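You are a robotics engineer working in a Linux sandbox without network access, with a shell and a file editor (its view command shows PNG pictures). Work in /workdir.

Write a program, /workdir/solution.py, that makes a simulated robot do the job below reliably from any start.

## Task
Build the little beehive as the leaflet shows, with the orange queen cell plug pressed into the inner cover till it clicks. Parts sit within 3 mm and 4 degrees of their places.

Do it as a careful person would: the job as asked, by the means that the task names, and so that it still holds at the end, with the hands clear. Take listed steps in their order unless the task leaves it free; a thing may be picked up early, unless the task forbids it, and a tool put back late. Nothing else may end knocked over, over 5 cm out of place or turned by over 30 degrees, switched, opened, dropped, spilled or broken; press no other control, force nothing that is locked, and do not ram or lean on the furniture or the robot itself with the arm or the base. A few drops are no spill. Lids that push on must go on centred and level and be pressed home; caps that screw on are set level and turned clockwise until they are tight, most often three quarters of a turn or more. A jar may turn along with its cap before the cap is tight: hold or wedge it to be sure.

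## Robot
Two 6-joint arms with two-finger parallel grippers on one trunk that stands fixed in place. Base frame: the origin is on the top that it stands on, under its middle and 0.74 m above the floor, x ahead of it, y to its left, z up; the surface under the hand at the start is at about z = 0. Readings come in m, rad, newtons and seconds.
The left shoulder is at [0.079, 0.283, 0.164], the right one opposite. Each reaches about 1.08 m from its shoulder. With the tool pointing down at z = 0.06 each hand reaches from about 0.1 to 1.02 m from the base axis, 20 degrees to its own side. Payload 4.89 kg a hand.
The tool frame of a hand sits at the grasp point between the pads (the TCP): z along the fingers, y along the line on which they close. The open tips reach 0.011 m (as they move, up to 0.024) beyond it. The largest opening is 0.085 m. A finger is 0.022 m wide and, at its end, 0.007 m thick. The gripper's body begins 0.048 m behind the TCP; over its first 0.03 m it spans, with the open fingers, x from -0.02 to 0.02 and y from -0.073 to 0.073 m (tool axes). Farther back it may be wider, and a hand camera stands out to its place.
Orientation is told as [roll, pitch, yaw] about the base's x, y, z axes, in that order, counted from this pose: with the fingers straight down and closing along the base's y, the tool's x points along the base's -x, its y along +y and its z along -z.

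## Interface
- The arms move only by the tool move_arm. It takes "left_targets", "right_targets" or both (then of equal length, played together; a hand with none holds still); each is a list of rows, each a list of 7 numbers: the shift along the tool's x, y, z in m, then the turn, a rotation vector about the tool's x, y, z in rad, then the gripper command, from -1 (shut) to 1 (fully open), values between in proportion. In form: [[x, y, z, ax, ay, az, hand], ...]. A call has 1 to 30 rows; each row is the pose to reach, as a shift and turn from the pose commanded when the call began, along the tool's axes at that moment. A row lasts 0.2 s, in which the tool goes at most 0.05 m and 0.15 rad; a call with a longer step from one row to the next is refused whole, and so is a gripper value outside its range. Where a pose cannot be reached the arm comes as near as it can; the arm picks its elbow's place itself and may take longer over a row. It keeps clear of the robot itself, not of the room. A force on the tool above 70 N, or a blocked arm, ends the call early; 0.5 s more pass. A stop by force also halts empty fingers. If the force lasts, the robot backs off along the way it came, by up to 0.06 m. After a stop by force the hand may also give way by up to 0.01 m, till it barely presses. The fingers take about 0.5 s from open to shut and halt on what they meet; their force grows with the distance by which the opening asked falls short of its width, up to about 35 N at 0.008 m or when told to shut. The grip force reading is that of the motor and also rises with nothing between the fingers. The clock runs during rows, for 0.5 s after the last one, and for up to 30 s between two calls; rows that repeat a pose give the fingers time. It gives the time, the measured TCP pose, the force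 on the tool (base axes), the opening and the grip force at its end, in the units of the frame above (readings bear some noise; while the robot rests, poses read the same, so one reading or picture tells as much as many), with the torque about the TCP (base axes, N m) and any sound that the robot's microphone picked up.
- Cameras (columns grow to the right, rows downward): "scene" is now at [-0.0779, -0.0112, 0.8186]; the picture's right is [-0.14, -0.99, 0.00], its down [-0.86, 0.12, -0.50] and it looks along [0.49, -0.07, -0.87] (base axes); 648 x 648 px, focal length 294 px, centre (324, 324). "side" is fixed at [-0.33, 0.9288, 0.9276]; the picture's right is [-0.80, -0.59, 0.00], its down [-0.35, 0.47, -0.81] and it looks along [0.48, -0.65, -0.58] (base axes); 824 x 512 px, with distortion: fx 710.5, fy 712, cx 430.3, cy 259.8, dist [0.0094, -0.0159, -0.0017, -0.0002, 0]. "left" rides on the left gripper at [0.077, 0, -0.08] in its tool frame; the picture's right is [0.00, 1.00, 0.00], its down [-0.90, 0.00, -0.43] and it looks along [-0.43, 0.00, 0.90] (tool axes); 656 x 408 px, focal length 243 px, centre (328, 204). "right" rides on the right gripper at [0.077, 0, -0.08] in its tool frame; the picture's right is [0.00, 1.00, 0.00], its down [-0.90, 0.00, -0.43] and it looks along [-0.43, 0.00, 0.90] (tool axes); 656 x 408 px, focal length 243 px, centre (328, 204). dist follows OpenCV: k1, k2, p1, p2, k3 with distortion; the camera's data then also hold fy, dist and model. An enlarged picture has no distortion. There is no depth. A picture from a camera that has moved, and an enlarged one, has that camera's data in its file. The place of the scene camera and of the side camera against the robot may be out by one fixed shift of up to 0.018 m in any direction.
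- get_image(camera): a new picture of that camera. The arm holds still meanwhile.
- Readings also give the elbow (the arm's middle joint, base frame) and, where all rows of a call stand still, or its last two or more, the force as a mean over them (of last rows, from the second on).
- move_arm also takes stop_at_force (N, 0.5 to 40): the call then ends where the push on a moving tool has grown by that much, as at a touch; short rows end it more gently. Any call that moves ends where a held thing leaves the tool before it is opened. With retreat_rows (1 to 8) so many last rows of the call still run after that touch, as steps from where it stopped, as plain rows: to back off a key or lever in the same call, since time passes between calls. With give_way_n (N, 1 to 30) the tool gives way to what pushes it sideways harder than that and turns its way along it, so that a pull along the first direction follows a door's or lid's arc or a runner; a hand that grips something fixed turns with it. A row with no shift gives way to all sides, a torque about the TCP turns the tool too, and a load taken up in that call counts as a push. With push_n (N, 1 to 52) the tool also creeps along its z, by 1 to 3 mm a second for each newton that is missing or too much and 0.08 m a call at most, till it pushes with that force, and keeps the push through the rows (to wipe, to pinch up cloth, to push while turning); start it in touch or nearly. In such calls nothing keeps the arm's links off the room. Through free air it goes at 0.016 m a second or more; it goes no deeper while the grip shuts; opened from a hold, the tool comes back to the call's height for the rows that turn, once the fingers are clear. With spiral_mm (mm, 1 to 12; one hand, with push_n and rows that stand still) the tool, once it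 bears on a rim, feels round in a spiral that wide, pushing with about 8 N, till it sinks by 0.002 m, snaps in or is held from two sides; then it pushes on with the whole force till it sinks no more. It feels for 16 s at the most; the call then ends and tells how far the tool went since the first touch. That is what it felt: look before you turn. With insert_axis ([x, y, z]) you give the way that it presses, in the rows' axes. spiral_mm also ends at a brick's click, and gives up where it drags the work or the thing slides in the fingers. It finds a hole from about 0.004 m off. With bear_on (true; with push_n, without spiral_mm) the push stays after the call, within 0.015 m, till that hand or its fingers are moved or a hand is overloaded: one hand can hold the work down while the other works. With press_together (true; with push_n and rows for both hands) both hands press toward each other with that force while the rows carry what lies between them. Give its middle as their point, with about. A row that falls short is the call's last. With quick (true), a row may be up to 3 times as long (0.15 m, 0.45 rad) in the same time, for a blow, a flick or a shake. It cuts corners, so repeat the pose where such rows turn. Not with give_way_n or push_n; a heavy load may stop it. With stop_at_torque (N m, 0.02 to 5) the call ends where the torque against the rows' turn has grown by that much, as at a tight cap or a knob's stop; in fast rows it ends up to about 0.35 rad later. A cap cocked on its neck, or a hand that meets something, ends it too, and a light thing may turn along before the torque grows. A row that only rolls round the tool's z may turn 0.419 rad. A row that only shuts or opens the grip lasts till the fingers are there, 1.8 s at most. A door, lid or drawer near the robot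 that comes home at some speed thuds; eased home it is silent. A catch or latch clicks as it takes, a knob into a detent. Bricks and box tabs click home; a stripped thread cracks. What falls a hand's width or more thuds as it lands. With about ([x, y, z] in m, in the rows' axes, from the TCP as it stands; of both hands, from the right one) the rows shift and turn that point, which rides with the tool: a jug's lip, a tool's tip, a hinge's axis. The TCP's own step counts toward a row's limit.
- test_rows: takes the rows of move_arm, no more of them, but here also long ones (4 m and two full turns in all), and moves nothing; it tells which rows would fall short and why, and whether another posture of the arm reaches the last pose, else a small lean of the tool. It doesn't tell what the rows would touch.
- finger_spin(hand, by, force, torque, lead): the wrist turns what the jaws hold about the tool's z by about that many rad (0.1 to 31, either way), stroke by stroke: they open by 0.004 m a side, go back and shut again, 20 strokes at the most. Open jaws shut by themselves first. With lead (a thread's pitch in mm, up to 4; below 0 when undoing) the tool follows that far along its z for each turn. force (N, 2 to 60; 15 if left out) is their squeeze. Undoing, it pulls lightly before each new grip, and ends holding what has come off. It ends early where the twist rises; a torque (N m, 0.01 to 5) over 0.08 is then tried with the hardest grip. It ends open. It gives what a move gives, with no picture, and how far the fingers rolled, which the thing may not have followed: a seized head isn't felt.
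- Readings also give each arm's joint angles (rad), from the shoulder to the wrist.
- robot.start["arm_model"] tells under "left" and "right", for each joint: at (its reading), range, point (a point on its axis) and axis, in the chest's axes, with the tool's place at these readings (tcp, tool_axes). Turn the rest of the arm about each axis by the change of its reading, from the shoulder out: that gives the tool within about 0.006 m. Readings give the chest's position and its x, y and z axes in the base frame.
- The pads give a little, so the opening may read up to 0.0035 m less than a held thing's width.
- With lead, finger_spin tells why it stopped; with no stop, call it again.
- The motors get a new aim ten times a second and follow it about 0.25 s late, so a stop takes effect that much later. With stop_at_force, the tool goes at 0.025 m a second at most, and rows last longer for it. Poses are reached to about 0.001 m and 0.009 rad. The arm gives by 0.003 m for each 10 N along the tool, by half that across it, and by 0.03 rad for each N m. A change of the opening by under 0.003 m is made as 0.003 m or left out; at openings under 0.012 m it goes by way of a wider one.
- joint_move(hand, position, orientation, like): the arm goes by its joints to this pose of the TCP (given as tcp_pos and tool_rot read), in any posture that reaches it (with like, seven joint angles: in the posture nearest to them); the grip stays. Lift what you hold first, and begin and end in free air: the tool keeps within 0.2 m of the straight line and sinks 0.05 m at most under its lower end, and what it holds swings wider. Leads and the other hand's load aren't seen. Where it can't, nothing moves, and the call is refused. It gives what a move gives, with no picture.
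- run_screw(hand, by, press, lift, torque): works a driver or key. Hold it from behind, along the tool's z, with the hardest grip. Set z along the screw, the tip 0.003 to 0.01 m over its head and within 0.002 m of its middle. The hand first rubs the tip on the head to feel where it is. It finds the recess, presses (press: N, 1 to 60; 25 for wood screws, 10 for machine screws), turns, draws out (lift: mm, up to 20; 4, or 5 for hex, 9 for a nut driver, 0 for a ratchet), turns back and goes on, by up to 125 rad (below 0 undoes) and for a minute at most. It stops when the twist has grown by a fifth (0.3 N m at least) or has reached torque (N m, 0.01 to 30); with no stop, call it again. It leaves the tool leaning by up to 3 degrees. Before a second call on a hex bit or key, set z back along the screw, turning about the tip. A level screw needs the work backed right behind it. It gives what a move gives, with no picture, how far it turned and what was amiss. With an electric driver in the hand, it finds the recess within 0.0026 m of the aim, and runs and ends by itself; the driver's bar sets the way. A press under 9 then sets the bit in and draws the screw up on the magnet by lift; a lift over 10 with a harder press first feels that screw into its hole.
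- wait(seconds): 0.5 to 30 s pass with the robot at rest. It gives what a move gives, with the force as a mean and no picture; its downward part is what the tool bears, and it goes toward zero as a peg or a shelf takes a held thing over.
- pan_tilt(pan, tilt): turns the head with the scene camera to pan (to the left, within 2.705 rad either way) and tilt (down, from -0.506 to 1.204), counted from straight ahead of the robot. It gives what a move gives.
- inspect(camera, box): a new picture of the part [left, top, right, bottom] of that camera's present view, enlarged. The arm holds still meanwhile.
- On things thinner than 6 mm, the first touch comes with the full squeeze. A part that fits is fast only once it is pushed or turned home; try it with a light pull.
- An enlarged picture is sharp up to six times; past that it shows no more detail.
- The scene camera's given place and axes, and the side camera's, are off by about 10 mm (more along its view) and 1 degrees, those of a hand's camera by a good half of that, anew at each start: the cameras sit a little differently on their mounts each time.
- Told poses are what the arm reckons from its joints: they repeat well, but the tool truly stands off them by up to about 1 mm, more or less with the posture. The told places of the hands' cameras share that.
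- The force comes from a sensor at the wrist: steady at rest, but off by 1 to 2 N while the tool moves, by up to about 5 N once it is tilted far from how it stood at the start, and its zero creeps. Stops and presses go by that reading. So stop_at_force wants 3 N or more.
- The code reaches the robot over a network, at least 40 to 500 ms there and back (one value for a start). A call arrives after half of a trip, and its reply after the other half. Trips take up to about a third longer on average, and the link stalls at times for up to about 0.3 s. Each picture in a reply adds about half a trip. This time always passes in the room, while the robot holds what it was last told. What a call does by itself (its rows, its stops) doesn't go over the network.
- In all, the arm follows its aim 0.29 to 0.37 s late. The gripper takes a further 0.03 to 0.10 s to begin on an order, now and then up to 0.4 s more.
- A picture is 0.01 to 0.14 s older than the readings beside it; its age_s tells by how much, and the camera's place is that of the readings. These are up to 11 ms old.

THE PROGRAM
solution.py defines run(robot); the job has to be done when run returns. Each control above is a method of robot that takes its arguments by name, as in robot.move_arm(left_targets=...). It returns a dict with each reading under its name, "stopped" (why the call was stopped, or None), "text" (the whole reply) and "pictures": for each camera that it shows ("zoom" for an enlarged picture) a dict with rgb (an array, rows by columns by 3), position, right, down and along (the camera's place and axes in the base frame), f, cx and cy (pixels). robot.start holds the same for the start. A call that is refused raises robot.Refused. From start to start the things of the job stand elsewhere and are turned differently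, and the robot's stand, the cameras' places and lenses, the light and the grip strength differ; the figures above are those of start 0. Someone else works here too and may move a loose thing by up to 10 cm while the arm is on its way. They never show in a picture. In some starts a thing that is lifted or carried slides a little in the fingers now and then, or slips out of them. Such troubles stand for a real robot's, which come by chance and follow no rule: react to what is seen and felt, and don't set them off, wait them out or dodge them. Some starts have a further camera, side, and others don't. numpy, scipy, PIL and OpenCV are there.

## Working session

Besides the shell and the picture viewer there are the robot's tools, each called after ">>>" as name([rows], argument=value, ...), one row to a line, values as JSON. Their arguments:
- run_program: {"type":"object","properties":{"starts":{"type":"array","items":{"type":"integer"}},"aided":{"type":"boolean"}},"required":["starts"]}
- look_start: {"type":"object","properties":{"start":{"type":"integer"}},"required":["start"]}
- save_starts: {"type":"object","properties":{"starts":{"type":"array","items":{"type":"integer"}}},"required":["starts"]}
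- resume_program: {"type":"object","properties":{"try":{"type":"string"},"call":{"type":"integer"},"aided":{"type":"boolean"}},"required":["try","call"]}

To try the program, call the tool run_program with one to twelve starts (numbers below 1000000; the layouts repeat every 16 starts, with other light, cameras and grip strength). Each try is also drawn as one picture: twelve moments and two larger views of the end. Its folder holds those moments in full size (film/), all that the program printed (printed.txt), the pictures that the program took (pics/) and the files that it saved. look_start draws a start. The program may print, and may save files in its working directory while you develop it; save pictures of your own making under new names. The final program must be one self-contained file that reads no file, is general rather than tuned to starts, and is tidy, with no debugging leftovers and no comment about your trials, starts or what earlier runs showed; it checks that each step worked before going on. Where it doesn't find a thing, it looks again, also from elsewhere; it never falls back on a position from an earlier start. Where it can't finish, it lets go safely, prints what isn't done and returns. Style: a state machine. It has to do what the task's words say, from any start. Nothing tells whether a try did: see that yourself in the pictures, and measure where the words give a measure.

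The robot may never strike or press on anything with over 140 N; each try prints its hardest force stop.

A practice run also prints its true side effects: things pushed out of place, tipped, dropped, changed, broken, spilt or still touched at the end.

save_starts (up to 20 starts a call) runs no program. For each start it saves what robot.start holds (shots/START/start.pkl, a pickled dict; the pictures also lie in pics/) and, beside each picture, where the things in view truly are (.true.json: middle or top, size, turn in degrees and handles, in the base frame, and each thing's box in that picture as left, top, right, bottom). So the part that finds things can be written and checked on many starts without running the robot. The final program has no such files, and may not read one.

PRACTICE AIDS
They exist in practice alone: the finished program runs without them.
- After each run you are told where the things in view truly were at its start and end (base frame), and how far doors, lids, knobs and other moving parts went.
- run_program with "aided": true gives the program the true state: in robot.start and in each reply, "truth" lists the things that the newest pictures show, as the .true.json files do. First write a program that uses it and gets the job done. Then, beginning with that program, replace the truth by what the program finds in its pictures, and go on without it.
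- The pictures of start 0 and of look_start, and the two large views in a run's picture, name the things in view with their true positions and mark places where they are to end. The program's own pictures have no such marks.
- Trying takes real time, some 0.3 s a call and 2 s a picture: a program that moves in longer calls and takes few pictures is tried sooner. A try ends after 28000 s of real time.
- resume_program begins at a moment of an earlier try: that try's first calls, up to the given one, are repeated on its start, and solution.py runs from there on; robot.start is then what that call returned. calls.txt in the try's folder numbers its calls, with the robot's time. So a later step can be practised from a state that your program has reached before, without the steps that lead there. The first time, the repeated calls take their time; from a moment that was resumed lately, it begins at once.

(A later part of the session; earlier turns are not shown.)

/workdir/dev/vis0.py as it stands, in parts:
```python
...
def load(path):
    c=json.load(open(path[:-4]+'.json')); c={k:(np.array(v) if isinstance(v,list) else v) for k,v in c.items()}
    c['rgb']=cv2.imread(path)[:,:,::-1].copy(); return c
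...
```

```bash
cd /workdir; cat src/20_parts.py src/30_body.py
```

```text
# ---------------------------------------------------------------- the kit, in mm
# The hive's frame: origin under the middle of the floor, x to the right and y to the back for
# someone who faces the landing board. Each part's origin lies under its middle.

WOOD, WHITE, YELLOW, BLUE, GREEN, RED, ORANGE, WAX, BROWN, DARK = range(10)
FLOOR_TOP, POST_TOP = 14, 136
BOARD_HEIGHT, NOTCH_FLOOR = 122, 108
NOTCHES = (-60, -20, 20, 60)
FRAME_HEIGHT, BAR_HEIGHT = 100, 10
COVER_TOP, KNOB_TOP, HOLE_X = 6, 28, -38
ROOF_TOP, ROOF_INSIDE, HANDLE_TOP = 46, 40, 68


def floor_shape():
    pieces = [block(WOOD, (-115, 115), (-85, 85), (0, FLOOR_TOP)),
              block(YELLOW, (-50, 50), (-115, -85), (0, FLOOR_TOP))]
    heights = (FLOOR_TOP, POST_TOP)
    for sx, sy in itertools.product((-1, 1), repeat=2):
        for xs, ys, bevel_x, bevel_y in (((91, 109), (61, 79), (2, 0), (2, 0)),
                                         ((85, 91), (71.8, 79), (0, 0), (2, 0)),
                                         ((101.8, 109), (55, 61), (2, 0), (0, 0)),
                                         ((85, 92.2), (55, 62.2), (0, 2), (0, 2))):
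            pieces.append(block(WOOD, np.multiply(xs, sx), np.multiply(ys, sy), heights, bevel_x, bevel_y, 5))
    return Shape(pieces)


def toothed_board_shape(colour):
    pieces = [block(colour, (-90, 90), (-4, 4), (0, NOTCH_FLOOR))]
    limits = [-90] + [x + side * 12 for x in NOTCHES for side in (-1, 1)] + [90]
    for left, right in zip(limits[::2], limits[1::2]):
        bevels = (2 * (left > -90), 2 * (right < 90))
        pieces.append(block(colour, (left, right), (-4, 4), (NOTCH_FLOOR, BOARD_HEIGHT), bevels, bevel_z=5))
    return Shape(pieces)


def frame_shape():
    under = FRAME_HEIGHT - BAR_HEIGHT
    return Shape([block(WOOD, (-11, 11), (-71, 71), (under, FRAME_HEIGHT)),
                  block(WOOD, (-8, 8), (-58, -52), (0, under)),
                  block(WOOD, (-8, 8), (52, 58), (0, under)),
                  block(WOOD, (-8, 8), (-52, 52), (0, 6)),
                  block(WAX, (-2, 2), (-52, 52), (6, under))])


def feeder_shape():
    under = FRAME_HEIGHT - BAR_HEIGHT
    return Shape([block(GREEN, (-11, 11), (-71, 71), (under, FRAME_HEIGHT)),
                  block(GREEN, (-15, 15), (-58, 58), (0, 76))])


SHAPES = {
    'floor': floor_shape(),
    'vent board': toothed_board_shape(WHITE),
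    'side board': Shape([block(BLUE, (-59.5, 59.5), (-4, 4), (0, BOARD_HEIGHT))]),
    'entrance board': toothed_board_shape(YELLOW),
    'frame': frame_shape(),
    'feeder': feeder_shape(),
    'cover': Shape([block(WOOD, (-109, 109), (-79, 79), (0, COVER_TOP)),
                    round_piece(BROWN, ((11, COVER_TOP), (11, KNOB_TOP - 2), (9, KNOB_TOP)))],
                   holes=[(HOLE_X, 0, COVER_TOP, 6.5)]),
    'plug': Shape([round_piece(ORANGE, ((11, 32), (11, 42))),
                   round_piece(ORANGE, ((5, 18), (6.4, 20), (6.4, 32))),
                   round_piece(BROWN, ((2, 0), (4, 4), (4.8, 18)))], spacing=1.0),
    'roof': Shape([block(RED, (-121, 121), (-91, 91), (0, ROOF_TOP)),
                   block(BROWN, (-35, 35), (-8, 8), (ROOF_TOP, HANDLE_TOP))]),
    'cell block': Shape([block(BROWN, (-22, 22), (-22, 22), (0, 34))], holes=[(0, 0, 34, 7)]),
}


# ---------------------------------------------------------------- the robot's body
# Joint vectors leave out the arm's dummy third joint. Functions take whole batches of them.

SIDES = {'left': 1, 'right': -1}
OTHER = {'left': 'right', 'right': 'left'}
BASE_X, BASE_Y, SHOULDER_Z = 0.06, 0.42, 0.164
UPPER_ARM, FOREARM, WRIST_ASIDE, WRIST_AHEAD, TOOL_LENGTH = 0.425, 0.392, 0.134, 0.1, 0.242
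JOINT_LOW = np.array([-2.2, -1.55, 0.3, -1.05, 0.35, -2.93])
JOINT_HIGH = np.array([1.5, 1.85, 2.7, 4.65, 2.79, 2.93])
JOINT_LEVER = np.array([0.6, 0.6, 0.45, 0.3, 0.3, 0.12])
WIDEST, PAD_LENGTH = 0.085, 0.0375
FINGERS_DOWN = pose(rotation=np.diag([-1.0, 1.0, -1.0]))
CAMERA = pose((0.077, 0, -0.08), np.array([[0, -0.9026, -0.4304], [1, 0, 0], [0, -0.4304, 0.9026]]))


def turns(axis, angles):
    """Poses that turn about one coordinate axis."""
    i, j = (axis + 1) % 3, (axis + 2) % 3
    matrices = np.tile(np.eye(4), (len(angles), 1, 1))
    matrices[:, i, i] = matrices[:, j, j] = np.cos(angles)
    matrices[:, j, i] = np.sin(angles)
    matrices[:, i, j] = -np.sin(angles)
    return matrices


def links(hand, joints):
    """The poses of an arm's six links; the last is the tool's."""
    side, q = SIDES[hand], np.atleast_2d(joints).T
    shoulder = shift(BASE_X, side * BASE_Y, SHOULDER_Z) @ turns(2, -side * q[0])
    upper = shoulder @ turns(1, q[1])
    fore = upper @ shift(z=UPPER_ARM) @ turns(1, q[2])
    wrist = fore @ shift(z=FOREARM) @ turns(1, -q[3])
    flange = wrist @ shift(WRIST_AHEAD, -side * WRIST_ASIDE) @ turns(0, side * (q[4] - math.pi / 2))
    return shoulder, upper, fore, wrist, flange, flange @ turns(2, side * q[5]) @ shift(z=-TOOL_LENGTH) @ FINGERS_DOWN


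def joints_for(hand, tools):
    """The elbow-up joints for tool poses; NaN where there are none."""
    side, tools = SIDES[hand], np.reshape(tools, (-1, 4, 4))
    x, y, z = (tools[:, :3, 3] - TOOL_LENGTH * tools[:, :3, 2] - (BASE_X, side * BASE_Y, SHOULDER_Z)).T
    with np.errstate(invalid='ignore'):
        ahead = np.sqrt(x * x + y * y - WRIST_ASIDE ** 2)
        pan = np.arctan2(y, x) + side * np.arctan2(WRIST_ASIDE, ahead)
        rest = turns(2, -pan) @ tools @ FINGERS_DOWN
        pitch = np.arctan2(rest[:, 0, 2], rest[:, 2, 2])
        roll, spin = -np.arcsin(rest[:, 1, 2]), np.arctan2(rest[:, 1, 0], rest[:, 1, 1])
        ahead, z = ahead - WRIST_AHEAD * np.cos(pitch), z + WRIST_AHEAD * np.sin(pitch)
        elbow = np.arccos((ahead ** 2 + z ** 2 - UPPER_ARM ** 2 - FOREARM ** 2) / (2 * UPPER_ARM * FOREARM))
        lift = np.arctan2(ahead, z) - np.arctan2(FOREARM * np.sin(elbow), UPPER_ARM + FOREARM * np.cos(elbow))
        joints = np.c_[-side * pan, lift, elbow, lift + elbow - pitch, math.pi / 2 + side * roll, side * spin]
        joints[~((joints >= JOINT_LOW) & (joints <= JOINT_HIGH)).all(axis=1)] = np.nan
    return joints


def tip_of(opening):
    """How far the fingertips reach beyond the TCP."""
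    return math.sqrt(0.0575 ** 2 - (opening / 2 - 0.0055) ** 2) - 0.033


def rod(start, end, radius, spacing=0.8):
    """Balls (x, y, z, radius) in a row."""
    count = math.ceil(np.linalg.norm(np.subtract(end, start)) / (spacing * radius)) + 1
    return np.c_[np.linspace(start, end, count), np.full(count, radius)]


@functools.cache
def arm_balls(hand):
    """Balls that wrap each link but the tool, in that link's frame."""
    y = -SIDES[hand]
    return (np.vstack([rod((0, 0, -0.13), (0, 0, 0.02), 0.068), rod((0, 0.04 * y, 0), (0, 0.16 * y, 0), 0.064, 0.4)]),
            rod((0, 0.138 * y, 0.08), (0, 0.138 * y, 0.42), 0.058),
            np.vstack([rod((0, 0.01 * y, 0), (0, 0.15 * y, 0), 0.068), rod((0, 0.007 * y, 0.06), (0, 0.007 * y, 0.36), 0.048)]),
            np.vstack([rod((0, -0.015 * y, 0), (0, 0.1 * y, 0), 0.048), rod((-0.015, 0.134 * y, 0), (0.07, 0.134 * y, 0), 0.048)]),
            rod((0, 0, 0.02), (0, 0, -0.09), 0.048))


@functools.cache
def hand_balls(opening_mm):
    """Balls that wrap the gripper and its camera, in the tool's frame."""
    half, tip = opening_mm * MM / 2, tip_of(opening_mm * MM)
    knuckle, joint = (0.056 + 0.15 * half, -0.064 - 0.5 * half), (half + 0.0255, tip - 0.051)
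    balls = [rod((0, 0, -0.125), (0, 0, -0.098), 0.044), rod((0.04, 0, -0.095), (0.08, 0, -0.09), 0.024)]
    for y in (-1, 1):
        for x in np.linspace(-0.0075, 0.0075, 3):
            balls.append(rod((x, y * (half + 0.0037), tip - 0.0032), (x, y * (half + 0.0037), tip - 0.034), 0.0037, 1.8))
        for x in (-0.007, 0.007):
            balls.append(rod((x, y * (half + 0.008), tip - 0.032), (x, y * joint[0], joint[1]), 0.007, 1.5))
            balls.append(rod((x, y * joint[0], joint[1] - 0.01), (x, y * knuckle[0], knuckle[1]), 0.009, 1.6))
        for x in (-0.012, 0.012):
            balls.append(rod((x, y * (half + 0.0075), tip - 0.046), (x, y * 0.0132, -0.065), 0.008, 1.8))
    return np.vstack(balls)


def balls_at(frames, balls):
    """Balls carried by a batch of poses, as an array of batch x ball x (x, y, z, radius)."""
    placed = np.empty((len(frames), len(balls), 4))
    placed[..., :3] = balls[:, :3] @ frames[:, :3, :3].transpose(0, 2, 1) + frames[:, None, :3, 3]
    placed[..., 3] = balls[:, 3]
    return placed


def body_balls(hand, joints, opening):
    """One array of balls for each link of an arm."""
    return [balls_at(frames, balls) for frames, balls
            in zip(links(hand, joints), arm_balls(hand) + (hand_balls(round(opening / MM)),))]


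def gap_between(first, second):
    """The least gap between two sets of balls, for each member of a batch."""
    squares = ((first[..., :3] ** 2).sum(axis=-1)[..., None] + (second[..., :3] ** 2).sum(axis=-1)[..., None, :]
               - 2 * first[..., :3] @ np.swapaxes(second[..., :3], -1, -2))
    return (np.sqrt(np.maximum(squares, 0)) - first[..., 3, None] - second[..., None, :, 3]).min(axis=(-1, -2))
```

```bash
cd /workdir; cat src/40_views.py dev/lib.py dev/rec.py dev/kit.py
```

```text
# ---------------------------------------------------------------- pictures, and fitting shapes to their edges

class Camera:
    """What is learnt about a camera during the job: how it sits on its mount, and its colour cast."""

    def __init__(self, name):
        self.name = name
        self.fix = np.eye(4)
        self.doubt = np.repeat((0.012, 0.02) if name == 'scene' else (0.006, 0.01), 3)
        self.table_colour = None


class View:
    """One picture, with the balls of the robot's body that may be in its way."""

    def __init__(self, camera, picture, body):
        self.camera, self.rgb = camera, picture['rgb']
        self.focal, self.centre = picture['f'], np.array([picture['cx'], picture['cy']]) - 0.5
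        axes = Rotation.from_matrix(np.c_[picture['right'], picture['down'], picture['along']]).as_matrix()
        self.told = pose(picture['position'], axes)
        self.size = np.array(self.rgb.shape[1::-1])
        self.body = body[np.linalg.norm(body[:, :3] - self.told[:3, 3], axis=1) > body[:, 3] + 0.015]
        self.tones = cv2.GaussianBlur(np.log(self.rgb.astype(np.float32) + 25), (0, 0), 0.8)

    @property
    def where(self):
        return self.told @ self.camera.fix

    def project(self, points):
        """The pixels of points, and the points in the camera's frame."""
        local = apply(inverse(self.where), points)
        return local[..., :2] / np.maximum(local[..., 2:], 1e-3) * self.focal + self.centre, local

    def rays(self, pixels):
        local = np.c_[(pixels - self.centre) / self.focal, np.ones(len(pixels))]
        return unit(local @ self.where[:3, :3].T)

    def behind_body(self, rays, reach):
        """Which rays meet the robot before they have gone so far."""
        offsets = self.body[:, :3] - self.where[:3, 3]
        along = rays @ offsets.T
        inside = self.body[:, 3] ** 2 - (offsets ** 2).sum(axis=1) + along ** 2
        return ((inside > 0) & (along > 0) & (along < np.reshape(reach, (-1, 1)))).any(axis=1)

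    def in_sight(self, shape, where, points, others):
        """Which of a shape's points lie in the picture with nothing before them."""
        eye, placed = self.where[:3, 3], apply(where, points)
        pixels, local = self.project(placed)
        seen = (local[:, 2] > 0.02) & ((pixels > 3) & (pixels < self.size - 4)).all(axis=1)
        seen[seen] = ~self.behind_body(unit(placed[seen] - eye), np.linalg.norm(local[seen], axis=1))
        seen[seen] = ~shape.hides(apply(inverse(where), eye), points[seen], -0.1 * MM)
        for other in others:
            back = inverse(other.where)
            seen[seen] = ~other.shape.hides(apply(back, eye), apply(back, placed[seen]), 0.3 * MM)
        return seen


class Edges:
    """The edges of a placed shape that a view should show, and the picture's own edges beside them."""

    def __init__(self, view, shape, where, others, reach, most=400):
        facing = np.einsum('ijk,ik->ij', shape.edge_normals,
                           apply(inverse(where), view.where[:3, 3]) - shape.edge_points) > 0
        chosen = np.flatnonzero(np.where(shape.edge_sharp, facing.any(axis=1), facing[:, 0] != facing[:, 1]))
        chosen = chosen[::1 + len(chosen) // (2 * most)]
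        chosen = chosen[view.in_sight(shape, where, shape.edge_points[chosen], others)]
        self.view, self.points = view, shape.edge_points[chosen]
        self.outline = facing[chosen, 0] != facing[chosen, 1]
        self.pixels, local = view.project(apply(where, self.points))
        ahead = unit(view.project(apply(where, self.points + 1e-4 * shape.edge_tangents[chosen]))[0] - self.pixels)
        self.across = ahead[:, ::-1] * (-1, 1)
        self.pixel_size = (np.median(local[:, 2]) if len(chosen) else 1.0) / view.focal
        self.reach = int(np.clip(reach / self.pixel_size, 3, 60))
        self.offsets, self.strengths = self._peaks(ahead)

    def _peaks(self, ahead):
        steps = np.arange(-self.reach - 2, self.reach + 3)
        profile = np.zeros((len(ahead), len(steps), 3), np.float32)
        for aside in (-2, 0, 2) if len(ahead) else ():
            spots = (self.pixels + aside * ahead)[:, None] + self.across[:, None] * steps[:, None]
            profile += cv2.remap(self.view.tones, spots.astype(np.float32), None, cv2.INTER_LINEAR,
                                 borderMode=cv2.BORDER_REPLICATE) / 3
        slope = np.linalg.norm(profile[:, 2:] - profile[:, :-2], axis=2)
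        before, here, after = slope[:, :-2], slope[:, 1:-1], slope[:, 2:]
        offsets = steps[2:-2] + 0.5 * (before - after) / np.minimum(before - 2 * here + after, -1e-6)
        return offsets, np.where((here > before) & (here >= after), np.clip((here - 0.03) / 0.12, 0, 1), 0)

    def pull(self, where, width):
        """For each point: how far its best edge lies (px), how much that counts, and its place for the camera."""
        pixels, local = self.view.project(apply(where, self.points))
        misses = self.offsets - np.einsum('ij,ij->i', pixels - self.pixels, self.across)[:, None]
        weights = self.strengths / (1 + (misses / width) ** 2) ** 2
        best = np.arange(len(pixels)), weights.argmax(axis=1)
        return misses[best], weights[best], local


def adjust(sightings, reaches, others=(), cameras=()):
    """Moves things, and the given cameras, till the things' edges lie on those in the views.

    A sighting is (thing, views, pivot, spread): the thing may stray from its present pose by
    about the six spreads along and about the axes of the pivot, a pose in the thing's frame.
    """
    things = [thing for thing, _, _, _ in sightings]
    priors = [thing.where for thing in things]
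    count = 6 * (len(things) + len(cameras))
    stiffness = 1 / np.concatenate([spread for *_, spread in sightings] + [camera.doubt for camera in cameras]) ** 2
    for reach in reaches:
        found = [(k, Edges(view, thing.shape, thing.where, [t for t in (*things, *others) if t is not thing], reach))
                 for k, (thing, views, _, _) in enumerate(sightings) for view in views]
        for narrowing in (0.7, 0.55, 0.4, 0.3):
            strayed = [twist(inverse(prior @ pivot) @ thing.where @ pivot)
                       for prior, (thing, _, pivot, _) in zip(priors, sightings)]
            strayed = np.concatenate(strayed + [twist(camera.fix) for camera in cameras])
            normal, right = np.diag(stiffness), -stiffness * strayed
            for k, edges in found:
                thing, _, pivot, _ = sightings[k]
                misses, weights, local = edges.pull(thing.where, max(0.8, narrowing * edges.reach))
                slopes = np.c_[edges.across, -np.einsum('ij,ij->i', edges.across, local[:, :2] / local[:, 2:])]
                slopes *= edges.view.focal / local[:, 2:]
                pushes = slopes @ edges.view.where[:3, :3].T @ (thing.where @ pivot)[:3, :3]
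                rows = np.zeros((len(local), count))
                rows[:, 6 * k:6 * k + 6] = np.c_[pushes, np.cross(apply(inverse(pivot), edges.points), pushes)]
                if edges.view.camera in cameras:
                    column = 6 * (len(things) + cameras.index(edges.view.camera))
                    rows[:, column:column + 6] = -np.c_[slopes, np.cross(local, slopes)]
                weights = weights / (1 + (1.5 * MM / edges.pixel_size) ** 2) / max(1, len(local) / 200)
                normal += rows.T @ (rows * weights[:, None])
                right += rows.T @ (weights * misses)
            steps = np.linalg.solve(normal, right).reshape(-1, 6)
            for (thing, _, pivot, _), step in zip(sightings, steps):
                thing.where = thing.where @ pivot @ from_twist(step) @ inverse(pivot)
            for camera, step in zip(cameras, steps[len(things):]):
                camera.fix = camera.fix @ from_twist(step)
# dev: load final modules + helpers to read logs
import pickle,glob,sys,time,os
_upto=globals().get('UPTO','99')
for _f in sorted(glob.glob('/workdir/src/*.py')):
    if os.path.basename(_f)[:2]<=_upto: exec(compile(open(_f).read(),_f,'exec'))
np.set_printoptions(precision=2,suppress=True,linewidth=200)
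if 'Thing' not in globals():
    class Thing:
        def __init__(s,kind,where): s.kind=kind; s.shape=SHAPES.get(kind); s.where=where
def pic(c):
    c=dict(c); c['rgb']=cv2.imdecode(np.frombuffer(c['rgb'],np.uint8),1); return c
def tool_of(r,h): return pose(r[h+'_tcp_pos'],Rotation.from_euler('xyz',r[h+'_tool_rot']).as_matrix())@FINGERS_DOWN
def body_of(r): return np.vstack([b[0] for h in SIDES for b in body_balls(h,np.delete(r[h+'_joint angles'],2),r[h+'_width'])])
def log_views(path,cams):
    L=pickle.load(open(path+'/log.pkl','rb')); last={}; out={}
    for i,(n,kw,r) in enumerate(L):
        if 'left_tcp_pos' in r: last=r
        if n in('get_image','inspect') and 'pictures' in r:
            out[i]=(lambda c=list(r['pictures'].values())[0],cam=kw['camera'],last=last: View(cams[cam],pic(c),body_of(last)),kw['camera'],last,r)
    return L,out
def draw(v,things,sc=1,col=(0,255,0)):
    im=cv2.resize(v.rgb,None,fx=sc,fy=sc,interpolation=cv2.INTER_CUBIC).copy()
    for t in things:
        e=Edges(v,t.shape,t.where,[o for o in things if o is not t],0.002,2000)
        for u in (e.pixels+0.5)*sc-0.5: cv2.circle(im,(int(round(u[0]*16)),int(round(u[1]*16))),8,col,-1,cv2.LINE_AA,4)
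    return im[:,:,::-1]
def mosaic(ims,n,path='/workdir/tmp/a.png',sc=1):
    H=max(i.shape[0] for i in ims);W=max(i.shape[1] for i in ims); m=np.zeros((H*((len(ims)+n-1)//n),W*n,3),np.uint8)
    for k,i in enumerate(ims): m[k//n*H:k//n*H+i.shape[0],k%n*W:k%n*W+i.shape[1]]=i
    cv2.imwrite(path,cv2.resize(m,None,fx=sc,fy=sc,interpolation=cv2.INTER_AREA))
def six(T): return twist(T)*[1e3,1e3,1e3,1/DEG,1/DEG,1/DEG]
import pickle, time
class Rec:
    """dev only: logs every call and reply"""
    def __init__(s,robot):
        s._r=robot; s.start=robot.start; s.Refused=robot.Refused; s.log=[('start',{},s._slim(robot.start))]
    def _slim(s,r):
        d={k:v for k,v in r.items() if k!='pictures'}
        d['pictures']={n:{k:(v if k!='rgb' else cv2.imencode('.png',v)[1].tobytes()) for k,v in c.items()} for n,c in r.get('pictures',{}).items()}
        return d
    def __getattr__(s,n):
        f=getattr(s._r,n)
        def g(**kw):
            try: r=f(**kw)
            except s.Refused as e:
                s.log.append((n,kw,{'refused':str(e)})); raise
            s.log.append((n,kw,s._slim(r))); return r
        return g
    def save(s): pickle.dump(s.log,open('log.pkl','wb'))
# dev helper: plain joint-space mover on top of the final kinematics
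np.set_printoptions(precision=4,suppress=True,linewidth=200)
def tool(p,yaw=0,pitch=0,roll=0): return shift(*p)@turn(z=yaw)@turn(y=pitch)@turn(x=roll)@FINGERS_DOWN
def aim(eye,target,down):
    z=unit(np.subtract(target,eye)); x=unit(np.cross(down,z)); return pose(eye,np.c_[x,np.cross(z,x),z])@inverse(CAMERA)
class Bot:
    def __init__(s,robot):
        s.r=robot; s.last=dict(robot.start); s.w={'left':.085,'right':.085}; s.C={h:s.T(h) for h in SIDES}; s.truth=robot.start.get('truth',[])
    def T(s,h): return pose(s.last[h+'_tcp_pos'],Rotation.from_euler('xyz',s.last[h+'_tool_rot']).as_matrix())@FINGERS_DOWN
    def q(s,h): return np.delete(s.last[h+'_joint angles'],2)
    def rows(s,h,Ts): return [[float(x) for x in twist(inverse(s.C[h])@T)]+[s.w[h]/0.0425-1] for T in Ts]
    def run(s,h,Ts,**kw):
        while len(Ts):
            part=Ts[:18]; Ts=Ts[18:]
            r=s.r.move_arm(**{h+'_targets':s.rows(h,part)},**kw); s.last.update(r); s.truth=r.get('truth',s.truth)
            s.C[h]=part[-1]
            if r['stopped'] or 'out of reach' in r['text'] or 'push_n' in kw:
                s.C[h]=s.T(h)
                if 'out of reach' in r['text']: print('SHORT',[l for l in r['text'].split('\n') if 'reach' in l][0][-110:])
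                break
        return r
    def line(s,h,T,w=None,step=0.04,**kw):
        if w is not None: s.w[h]=w
        d=twist(inverse(s.C[h])@T); n=max(1,math.ceil(np.linalg.norm(d[:3])/step),math.ceil(np.linalg.norm(d[3:])/0.13))
        return s.run(h,[s.C[h]@from_twist(d*i/n) for i in range(1,n+1)],**kw)
    def joints(s,h,q,w=None):
        if w is not None: s.w[h]=w
        q0=joints_for(h,s.C[h])[0]
        if np.isnan(q0).any(): q0=s.q(h)
        n=1
        while True:
            Ts=links(h,np.linspace(q0,q,n+1))[-1]; a=np.array([apart(x,y) for x,y in zip(Ts,Ts[1:])]).max(0)
            if a[0]<0.042 and a[1]<0.135: break
            n+=1
        return s.run(h,list(Ts[1:]))
    def go(s,h,T,w=None):
        q=joints_for(h,T)[0]
        if np.isnan(q).any(): print('NO IK',h,twist(T)); return None
        return s.joints(h,q,w)
    def grip(s,h,w): return s.line(h,s.C[h],w)
    def look(s,cam,box=None):
        r=s.r.get_image(camera=cam) if box is None else s.r.inspect(camera=cam,box=[int(x) for x in box])
        s.truth=r.get('truth',[]); return r
    def zoom(s,cam,P,size):
        if cam=='scene': c=s.r.start['pictures']['scene']; V=pose(c['position'],np.c_[c['right'],c['down'],c['along']]); asp=1
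        else: c=s.r.start['pictures'][cam]; V=s.T(cam)@CAMERA; asp=656/408
        d=apply(inverse(V),P); u=c['cx']+c['f']*d[0]/d[2]; v=c['cy']+c['f']*d[1]/d[2]; w=c['f']*size/d[2]/2
        if w>c['cy']: return s.look(cam)
        u=np.clip(u,w*asp,2*c['cx']-w*asp); v=np.clip(v,w,2*c['cy']-w)
        return s.look(cam,[u-w*asp,v-w,u+w*asp,v+w])
    def find(s,name,near=None):
        L=[t for t in s.truth if t['name']==name]
        if near is not None: L.sort(key=lambda t:np.linalg.norm(np.array(t['centre'])-near))
        return L[0] if L else None
def run(robot):
    r=Rec(robot)
    try: main(r)
    finally: r.save()
```

View /workdir/start0/pics/000_scene.png

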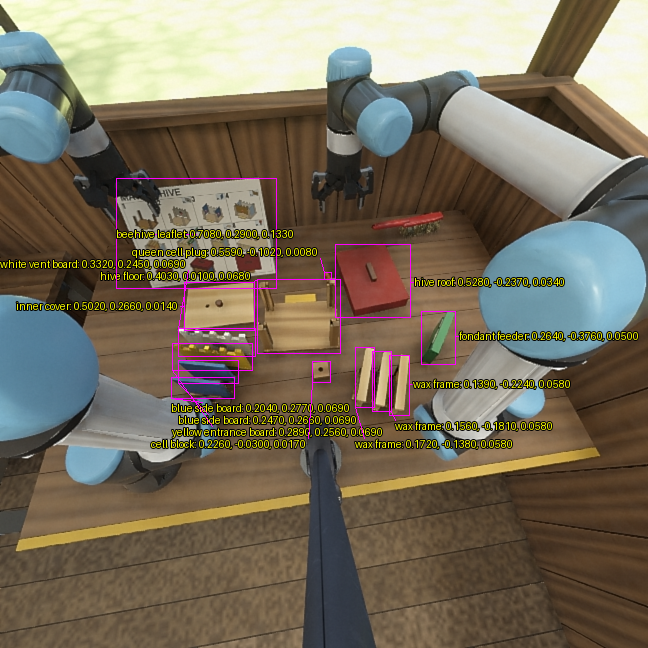

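```bash
cd /workdir; ls shots/0 shots/0/pics; python3 -c "
import json,glob
d=json.load(open(glob.glob('shots/0/**/*scene*.true.json',recursive=True)[0]))
for t in (d if isinstance(d,list) else d['things']): print(t)
"; cat show.py tile.py tmp/cal.py; ls tmp/p10
```

```text
shots/0:
pics
start.pkl

shots/0/pics:
000_left.json
000_left.png
000_left.true.json
000_right.json
000_right.png
000_right.true.json
000_scene.json
000_scene.png
000_scene.true.json
000_side.json
000_side.png
000_side.true.json
{'name': 'hive floor', 'centre': [0.403, 0.01, 0.068], 'size': [0.23, 0.2, 0.136], 'yaw': 85.0, 'tilt': 0, 'foot_top_z': [0.0, 0.136], 'box': [257, 279, 340, 353]}
{'name': 'blue side board', 'centre': [0.204, 0.277, 0.069], 'size': [0.119, 0.008, 0.122], 'yaw': -104.0, 'tilt': 0, 'foot_top_z': [0.008, 0.13], 'box': [171, 377, 234, 398]}
{'name': 'blue side board', 'centre': [0.247, 0.266, 0.069], 'size': [0.119, 0.008, 0.122], 'yaw': -104.0, 'tilt': 0, 'foot_top_z': [0.008, 0.13], 'box': [178, 360, 238, 383]}
{'name': 'yellow entrance board', 'centre': [0.289, 0.256, 0.069], 'size': [0.18, 0.008, 0.122], 'yaw': -104.0, 'tilt': 0, 'foot_top_z': [0.008, 0.13], 'box': [172, 343, 252, 370]}
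{'name': 'white vent board', 'centre': [0.332, 0.245, 0.069], 'size': [0.18, 0.008, 0.122], 'yaw': -104.0, 'tilt': 0, 'foot_top_z': [0.008, 0.13], 'box': [178, 328, 255, 356]}
{'name': 'wax frame', 'centre': [0.172, -0.138, 0.058], 'size': [0.022, 0.142, 0.1], 'yaw': -111.0, 'tilt': 0, 'foot_top_z': [0.008, 0.108], 'box': [355, 347, 374, 407]}
{'name': 'wax frame', 'centre': [0.156, -0.181, 0.058], 'size': [0.022, 0.142, 0.1], 'yaw': -111.0, 'tilt': 0, 'foot_top_z': [0.008, 0.108], 'box': [372, 351, 391, 411]}
{'name': 'wax frame', 'centre': [0.139, -0.224, 0.058], 'size': [0.022, 0.142, 0.1], 'yaw': -111.0, 'tilt': 0, 'foot_top_z': [0.008, 0.108], 'box': [389, 355, 409, 415]}
{'name': 'fondant feeder', 'centre': [0.264, -0.376, 0.05], 'size': [0.03, 0.142, 0.1], 'yaw': -128.0, 'tilt': 0, 'foot_top_z': [0.0, 0.1], 'box': [421, 311, 455, 364]}
{'name': 'inner cover', 'centre': [0.502, 0.266, 0.014], 'size': [0.218, 0.158, 0.028], 'yaw': -91.0, 'tilt': 0, 'foot_top_z': [0.0, 0.028], 'box': [184, 282, 254, 330]}
{'name': 'hive roof', 'centre': [0.528, -0.237, 0.034], 'size': [0.242, 0.182, 0.068], 'yaw': -174.0, 'tilt': 0, 'foot_top_z': [0.0, 0.068], 'box': [335, 244, 410, 317]}
{'name': 'queen cell plug', 'centre': [0.559, -0.102, 0.008], 'size': [0.022, 0.022, 0.042], 'yaw': -126.0, 'tilt': 76, 'foot_top_z': [-0.01, 0.026], 'box': [324, 272, 331, 279]}
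{'name': 'beehive leaflet', 'centre': [0.708, 0.29, 0.133], 'size': [0.42, 0.193, 0.265], 'yaw': -89.0, 'tilt': 0, 'foot_top_z': [0.0, 0.265], 'box': [116, 178, 276, 288]}
{'name': 'cell block', 'centre': [0.226, -0.03, 0.017], 'size': [0.044, 0.044, 0.034], 'yaw': -90.0, 'tilt': 0, 'foot_top_z': [0.0, 0.034], 'box': [312, 361, 330, 382]}
import pickle,json,glob,numpy as np
from PIL import Image
import sys
for s in map(int,sys.argv[1:]):
    d=pickle.load(open(f'shots/{s}/start.pkl','rb'))
    T={}
    for f in glob.glob(f'shots/{s}/pics/*.true.json'):
        j=json.load(open(f))
        if isinstance(j,dict): j=j.get('things',j)
        for t in j: T[(t['name'],tuple(t['centre']))]=t
    print(s,list(d['pictures']),d['left_tcp_pos'],d['right_tcp_pos'],d['head pan, tilt'],d['chest position'],d['pictures']['scene']['position'],d['pictures']['scene']['f'],d['pictures']['left']['f'])
    for k in sorted(T):
        t=T[k]; print('   ',t['name'],t['centre'],t['size'],t['yaw'],t['tilt'])
import sys,cv2,numpy as np
out=sys.argv[1]; n=int(sys.argv[2]); sc=float(sys.argv[3]); fs=sys.argv[4:]
ims=[cv2.imread(f) for f in fs]
ims=[cv2.resize(i,None,fx=sc,fy=sc,interpolation=cv2.INTER_AREA if sc<1 else cv2.INTER_CUBIC) for i in ims]
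H=max(i.shape[0] for i in ims);W=max(i.shape[1] for i in ims)
m=np.zeros((H*((len(ims)+n-1)//n),W*n,3),np.uint8)
for k,i in enumerate(ims):
    cv2.putText(i,fs[k].split('/')[-1][:-4],(4,14),0,0.5,(0,255,255),1)
    m[k//n*H:k//n*H+i.shape[0],k%n*W:k%n*W+i.shape[1]]=i
cv2.imwrite(out,m)
exec(open('dev/lib.py').read())
cams={n:Camera(n) for n in('left','right','scene')}
L,V=log_views('runs/009_start0',cams)
UPRIGHT=np.array([.02,.02,1e-5,1e-5,1e-5,.1])
for mode in('told','tcp','after'):
  for h in SIDES:
    cams[h].fix=np.eye(4); vs=[]
    for i,(mk,cam,last,r) in V.items():
        if r.get('note')=='cal '+h:
            v=mk(); aft=L[i+1][2]
            if mode=='told': print(i,six(inverse(tool_of(last,h)@CAMERA)@v.told),six(inverse(tool_of(aft,h)@CAMERA)@v.told),six(inverse(tool_of(aft,h))@tool_of(last,h)))
            if mode=='tcp': v.told=tool_of(last,h)@CAMERA
            if mode=='after': v.told=tool_of(aft,h)@CAMERA
            vs.append(v)
    t=Thing('floor',shift(0.403,0.01)@turn(z=85*DEG)@shift(y=0.015)); t0=time.time()
    adjust([(t,vs,np.eye(4),UPRIGHT)],[.014,.01,.006,.004,.002,.002],cameras=[cams[h]])
    print(mode,h,six(t.where),six(cams[h].fix),round(time.time()-t0,2))
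    E=[]
    for v in vs:
        u=Thing('floor',t.where); adjust([(u,[v],np.eye(4),np.array([.01]*3+[.03]*3))],[.003,.002,.001]); E.append(six(shift(z=-.1)@inverse(t.where)@u.where@shift(z=.1)))
    print('   per-view sd',np.std(E,0),'mean',np.mean(E,0))
000_left.png
000_right.png
000_scene.png
000_side.png
003_scene.png
006_grip0.085_45_0.png
008_grip0.085_45_90.png
011_grip0.035_45_0.png
013_grip0.035_45_90.png
016_grip0.0_45_0.png
018_grip0.0_45_90.png
027_white_vent_board_45_90.png
030_white_vent_board_45_-90.png
043_yellow_entrance_board_45_90.png
046_yellow_entrance_board_45_-90.png
059_blue_side_board_45_90.png
072_inner_cover_45_0.png
074_inner_cover_45_90.png
076_inner_cover_55_45.png
089_wax_frame_45_90.png
091_wax_frame_45_50.png
093_wax_frame_45_0.png
105_fondant_feeder_45_90.png
107_fondant_feeder_45_50.png
109_fondant_feeder_45_0.png
111_fondant_feeder_15_70.png
123_hive_roof_45_90.png
125_hive_roof_45_0.png
127_hive_roof_80_10.png
129_hive_roof_105_0.png
```

```bash
cd /workdir; python3 tile.py tmp/a.png 3 0.8 tmp/p10/027* tmp/p10/043* tmp/p10/089* tmp/p10/091* tmp/p10/105* tmp/p10/107*; python3 - <<'E'
import pickle
L=pickle.load(open('runs/010_start3/log.pkl','rb'))
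for i in (27,43,89,105): 
    r=L[i][2]; print(i,L[i][0],L[i][1],{k:v for k,v in r.items() if k not in('pictures','text','truth')}); print([t for t in r.get('truth',[])][:2]); c=r['pictures']['zoom']; print({k:v for k,v in c.items() if k!='rgb'})
E
```

```text
27 inspect {'camera': 'scene', 'box': [245, 161, 349, 265]} {'stopped': None, '6.23 times; it has an f, cx and cy of its own': '', 'note': 'white vent board 45 90', 'tool': array([[-0.14923644,  0.69645354, -0.70191235,  0.395     ],
       [ 0.98879952,  0.10654894, -0.10451239,  0.0755    ],
       [ 0.002     , -0.70964765, -0.70455391,  0.4152    ],
       [ 0.        ,  0.        ,  0.        ,  1.        ]])}
[{'name': 'hive floor', 'centre': [0.425, -0.006, 0.068], 'size': [0.23, 0.2, 0.136], 'yaw': -90.0, 'tilt': 0, 'foot_top_z': [0.0, 0.136]}, {'name': 'blue side board', 'centre': [0.175, 0.299, 0.069], 'size': [0.119, 0.008, 0.122], 'yaw': -108.0, 'tilt': 0, 'foot_top_z': [0.008, 0.13]}]
{'position': array([-0.0839,  0.0027,  0.8131]), 'right': array([ 0.0361, -0.9993,  0.    ]), 'down': array([-0.8995, -0.0325, -0.4356]), 'along': array([ 0.4353,  0.0157, -0.9001]), 'f': 1886.6, 'cx': 492.2, 'cy': 1015.6, 'age_s': 0.037}
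43 inspect {'camera': 'scene', 'box': [245, 161, 349, 265]} {'stopped': None, '6.23 times; it has an f, cx and cy of its own': '', 'note': 'yellow entrance board 45 90', 'tool': array([[-0.15121405,  0.69995239, -0.69799783,  0.3951    ],
       [ 0.98850104,  0.10707387, -0.10677488,  0.0751    ],
       [ 0.        , -0.70611744, -0.70809474,  0.4151    ],
       [ 0.        ,  0.        ,  0.        ,  1.        ]])}
[{'name': 'hive floor', 'centre': [0.425, -0.006, 0.068], 'size': [0.23, 0.2, 0.136], 'yaw': -90.0, 'tilt': 0, 'foot_top_z': [0.0, 0.136]}, {'name': 'blue side board', 'centre': [0.175, 0.299, 0.069], 'size': [0.119, 0.008, 0.122], 'yaw': -108.0, 'tilt': 0, 'foot_top_z': [0.008, 0.13]}]
{'position': array([-0.0839,  0.0027,  0.8131]), 'right': array([ 0.036 , -0.9994,  0.    ]), 'down': array([-0.8995, -0.0324, -0.4356]), 'along': array([ 0.4353,  0.0157, -0.9001]), 'f': 1886.6, 'cx': 492.2, 'cy': 1015.6, 'age_s': 0.049}
89 inspect {'camera': 'scene', 'box': [320, 166, 419, 265]} {'stopped': None, '6.54 times; it has an f, cx and cy of its own': '', 'note': 'wax frame 45 90', 'tool': array([[ 0.16346603,  0.70030747, -0.69487287,  0.3921    ],
       [ 0.9865444 , -0.11389492,  0.11729489, -0.0756    ],
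       [ 0.003     , -0.70469667, -0.70950237,  0.4119    ],
       [ 0.        ,  0.        ,  0.        ,  1.        ]])}
[{'name': 'hive floor', 'centre': [0.425, -0.006, 0.068], 'size': [0.23, 0.2, 0.136], 'yaw': -90.0, 'tilt': 0, 'foot_top_z': [0.0, 0.136]}, {'name': 'blue side board', 'centre': [0.174, 0.299, 0.069], 'size': [0.119, 0.008, 0.122], 'yaw': -108.0, 'tilt': 0, 'foot_top_z': [0.008, 0.13]}]
{'position': array([-0.0839,  0.0027,  0.8131]), 'right': array([ 0.0362, -0.9993,  0.    ]), 'down': array([-0.8995, -0.0325, -0.4356]), 'along': array([ 0.4353,  0.0158, -0.9001]), 'f': 1981.8, 'cx': 26.2, 'cy': 1034.2, 'age_s': 0.025}
105 inspect {'camera': 'scene', 'box': [320, 166, 419, 265]} {'stopped': None, '6.54 times; it has an f, cx and cy of its own': '', 'note': 'fondant feeder 45 90', 'tool': array([[ 0.16445291,  0.69961378, -0.69533863,  0.3982    ],
       [ 0.98638291, -0.11807069,  0.11449048, -0.0767    ],
       [-0.002     , -0.70469843, -0.70950414,  0.4191    ],
       [ 0.        ,  0.        ,  0.        ,  1.        ]])}
[{'name': 'hive floor', 'centre': [0.425, -0.006, 0.068], 'size': [0.23, 0.2, 0.136], 'yaw': -90.0, 'tilt': 0, 'foot_top_z': [0.0, 0.136]}, {'name': 'blue side board', 'centre': [0.174, 0.299, 0.069], 'size': [0.119, 0.008, 0.122], 'yaw': -108.0, 'tilt': 0, 'foot_top_z': [0.008, 0.13]}]
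{'position': array([-0.0839,  0.0027,  0.8131]), 'right': array([ 0.0362, -0.9993,  0.    ]), 'down': array([-0.8995, -0.0326, -0.4356]), 'along': array([ 0.4353,  0.0158, -0.9001]), 'f': 1981.8, 'cx': 26.2, 'cy': 1034.2, 'age_s': 0.033}
```

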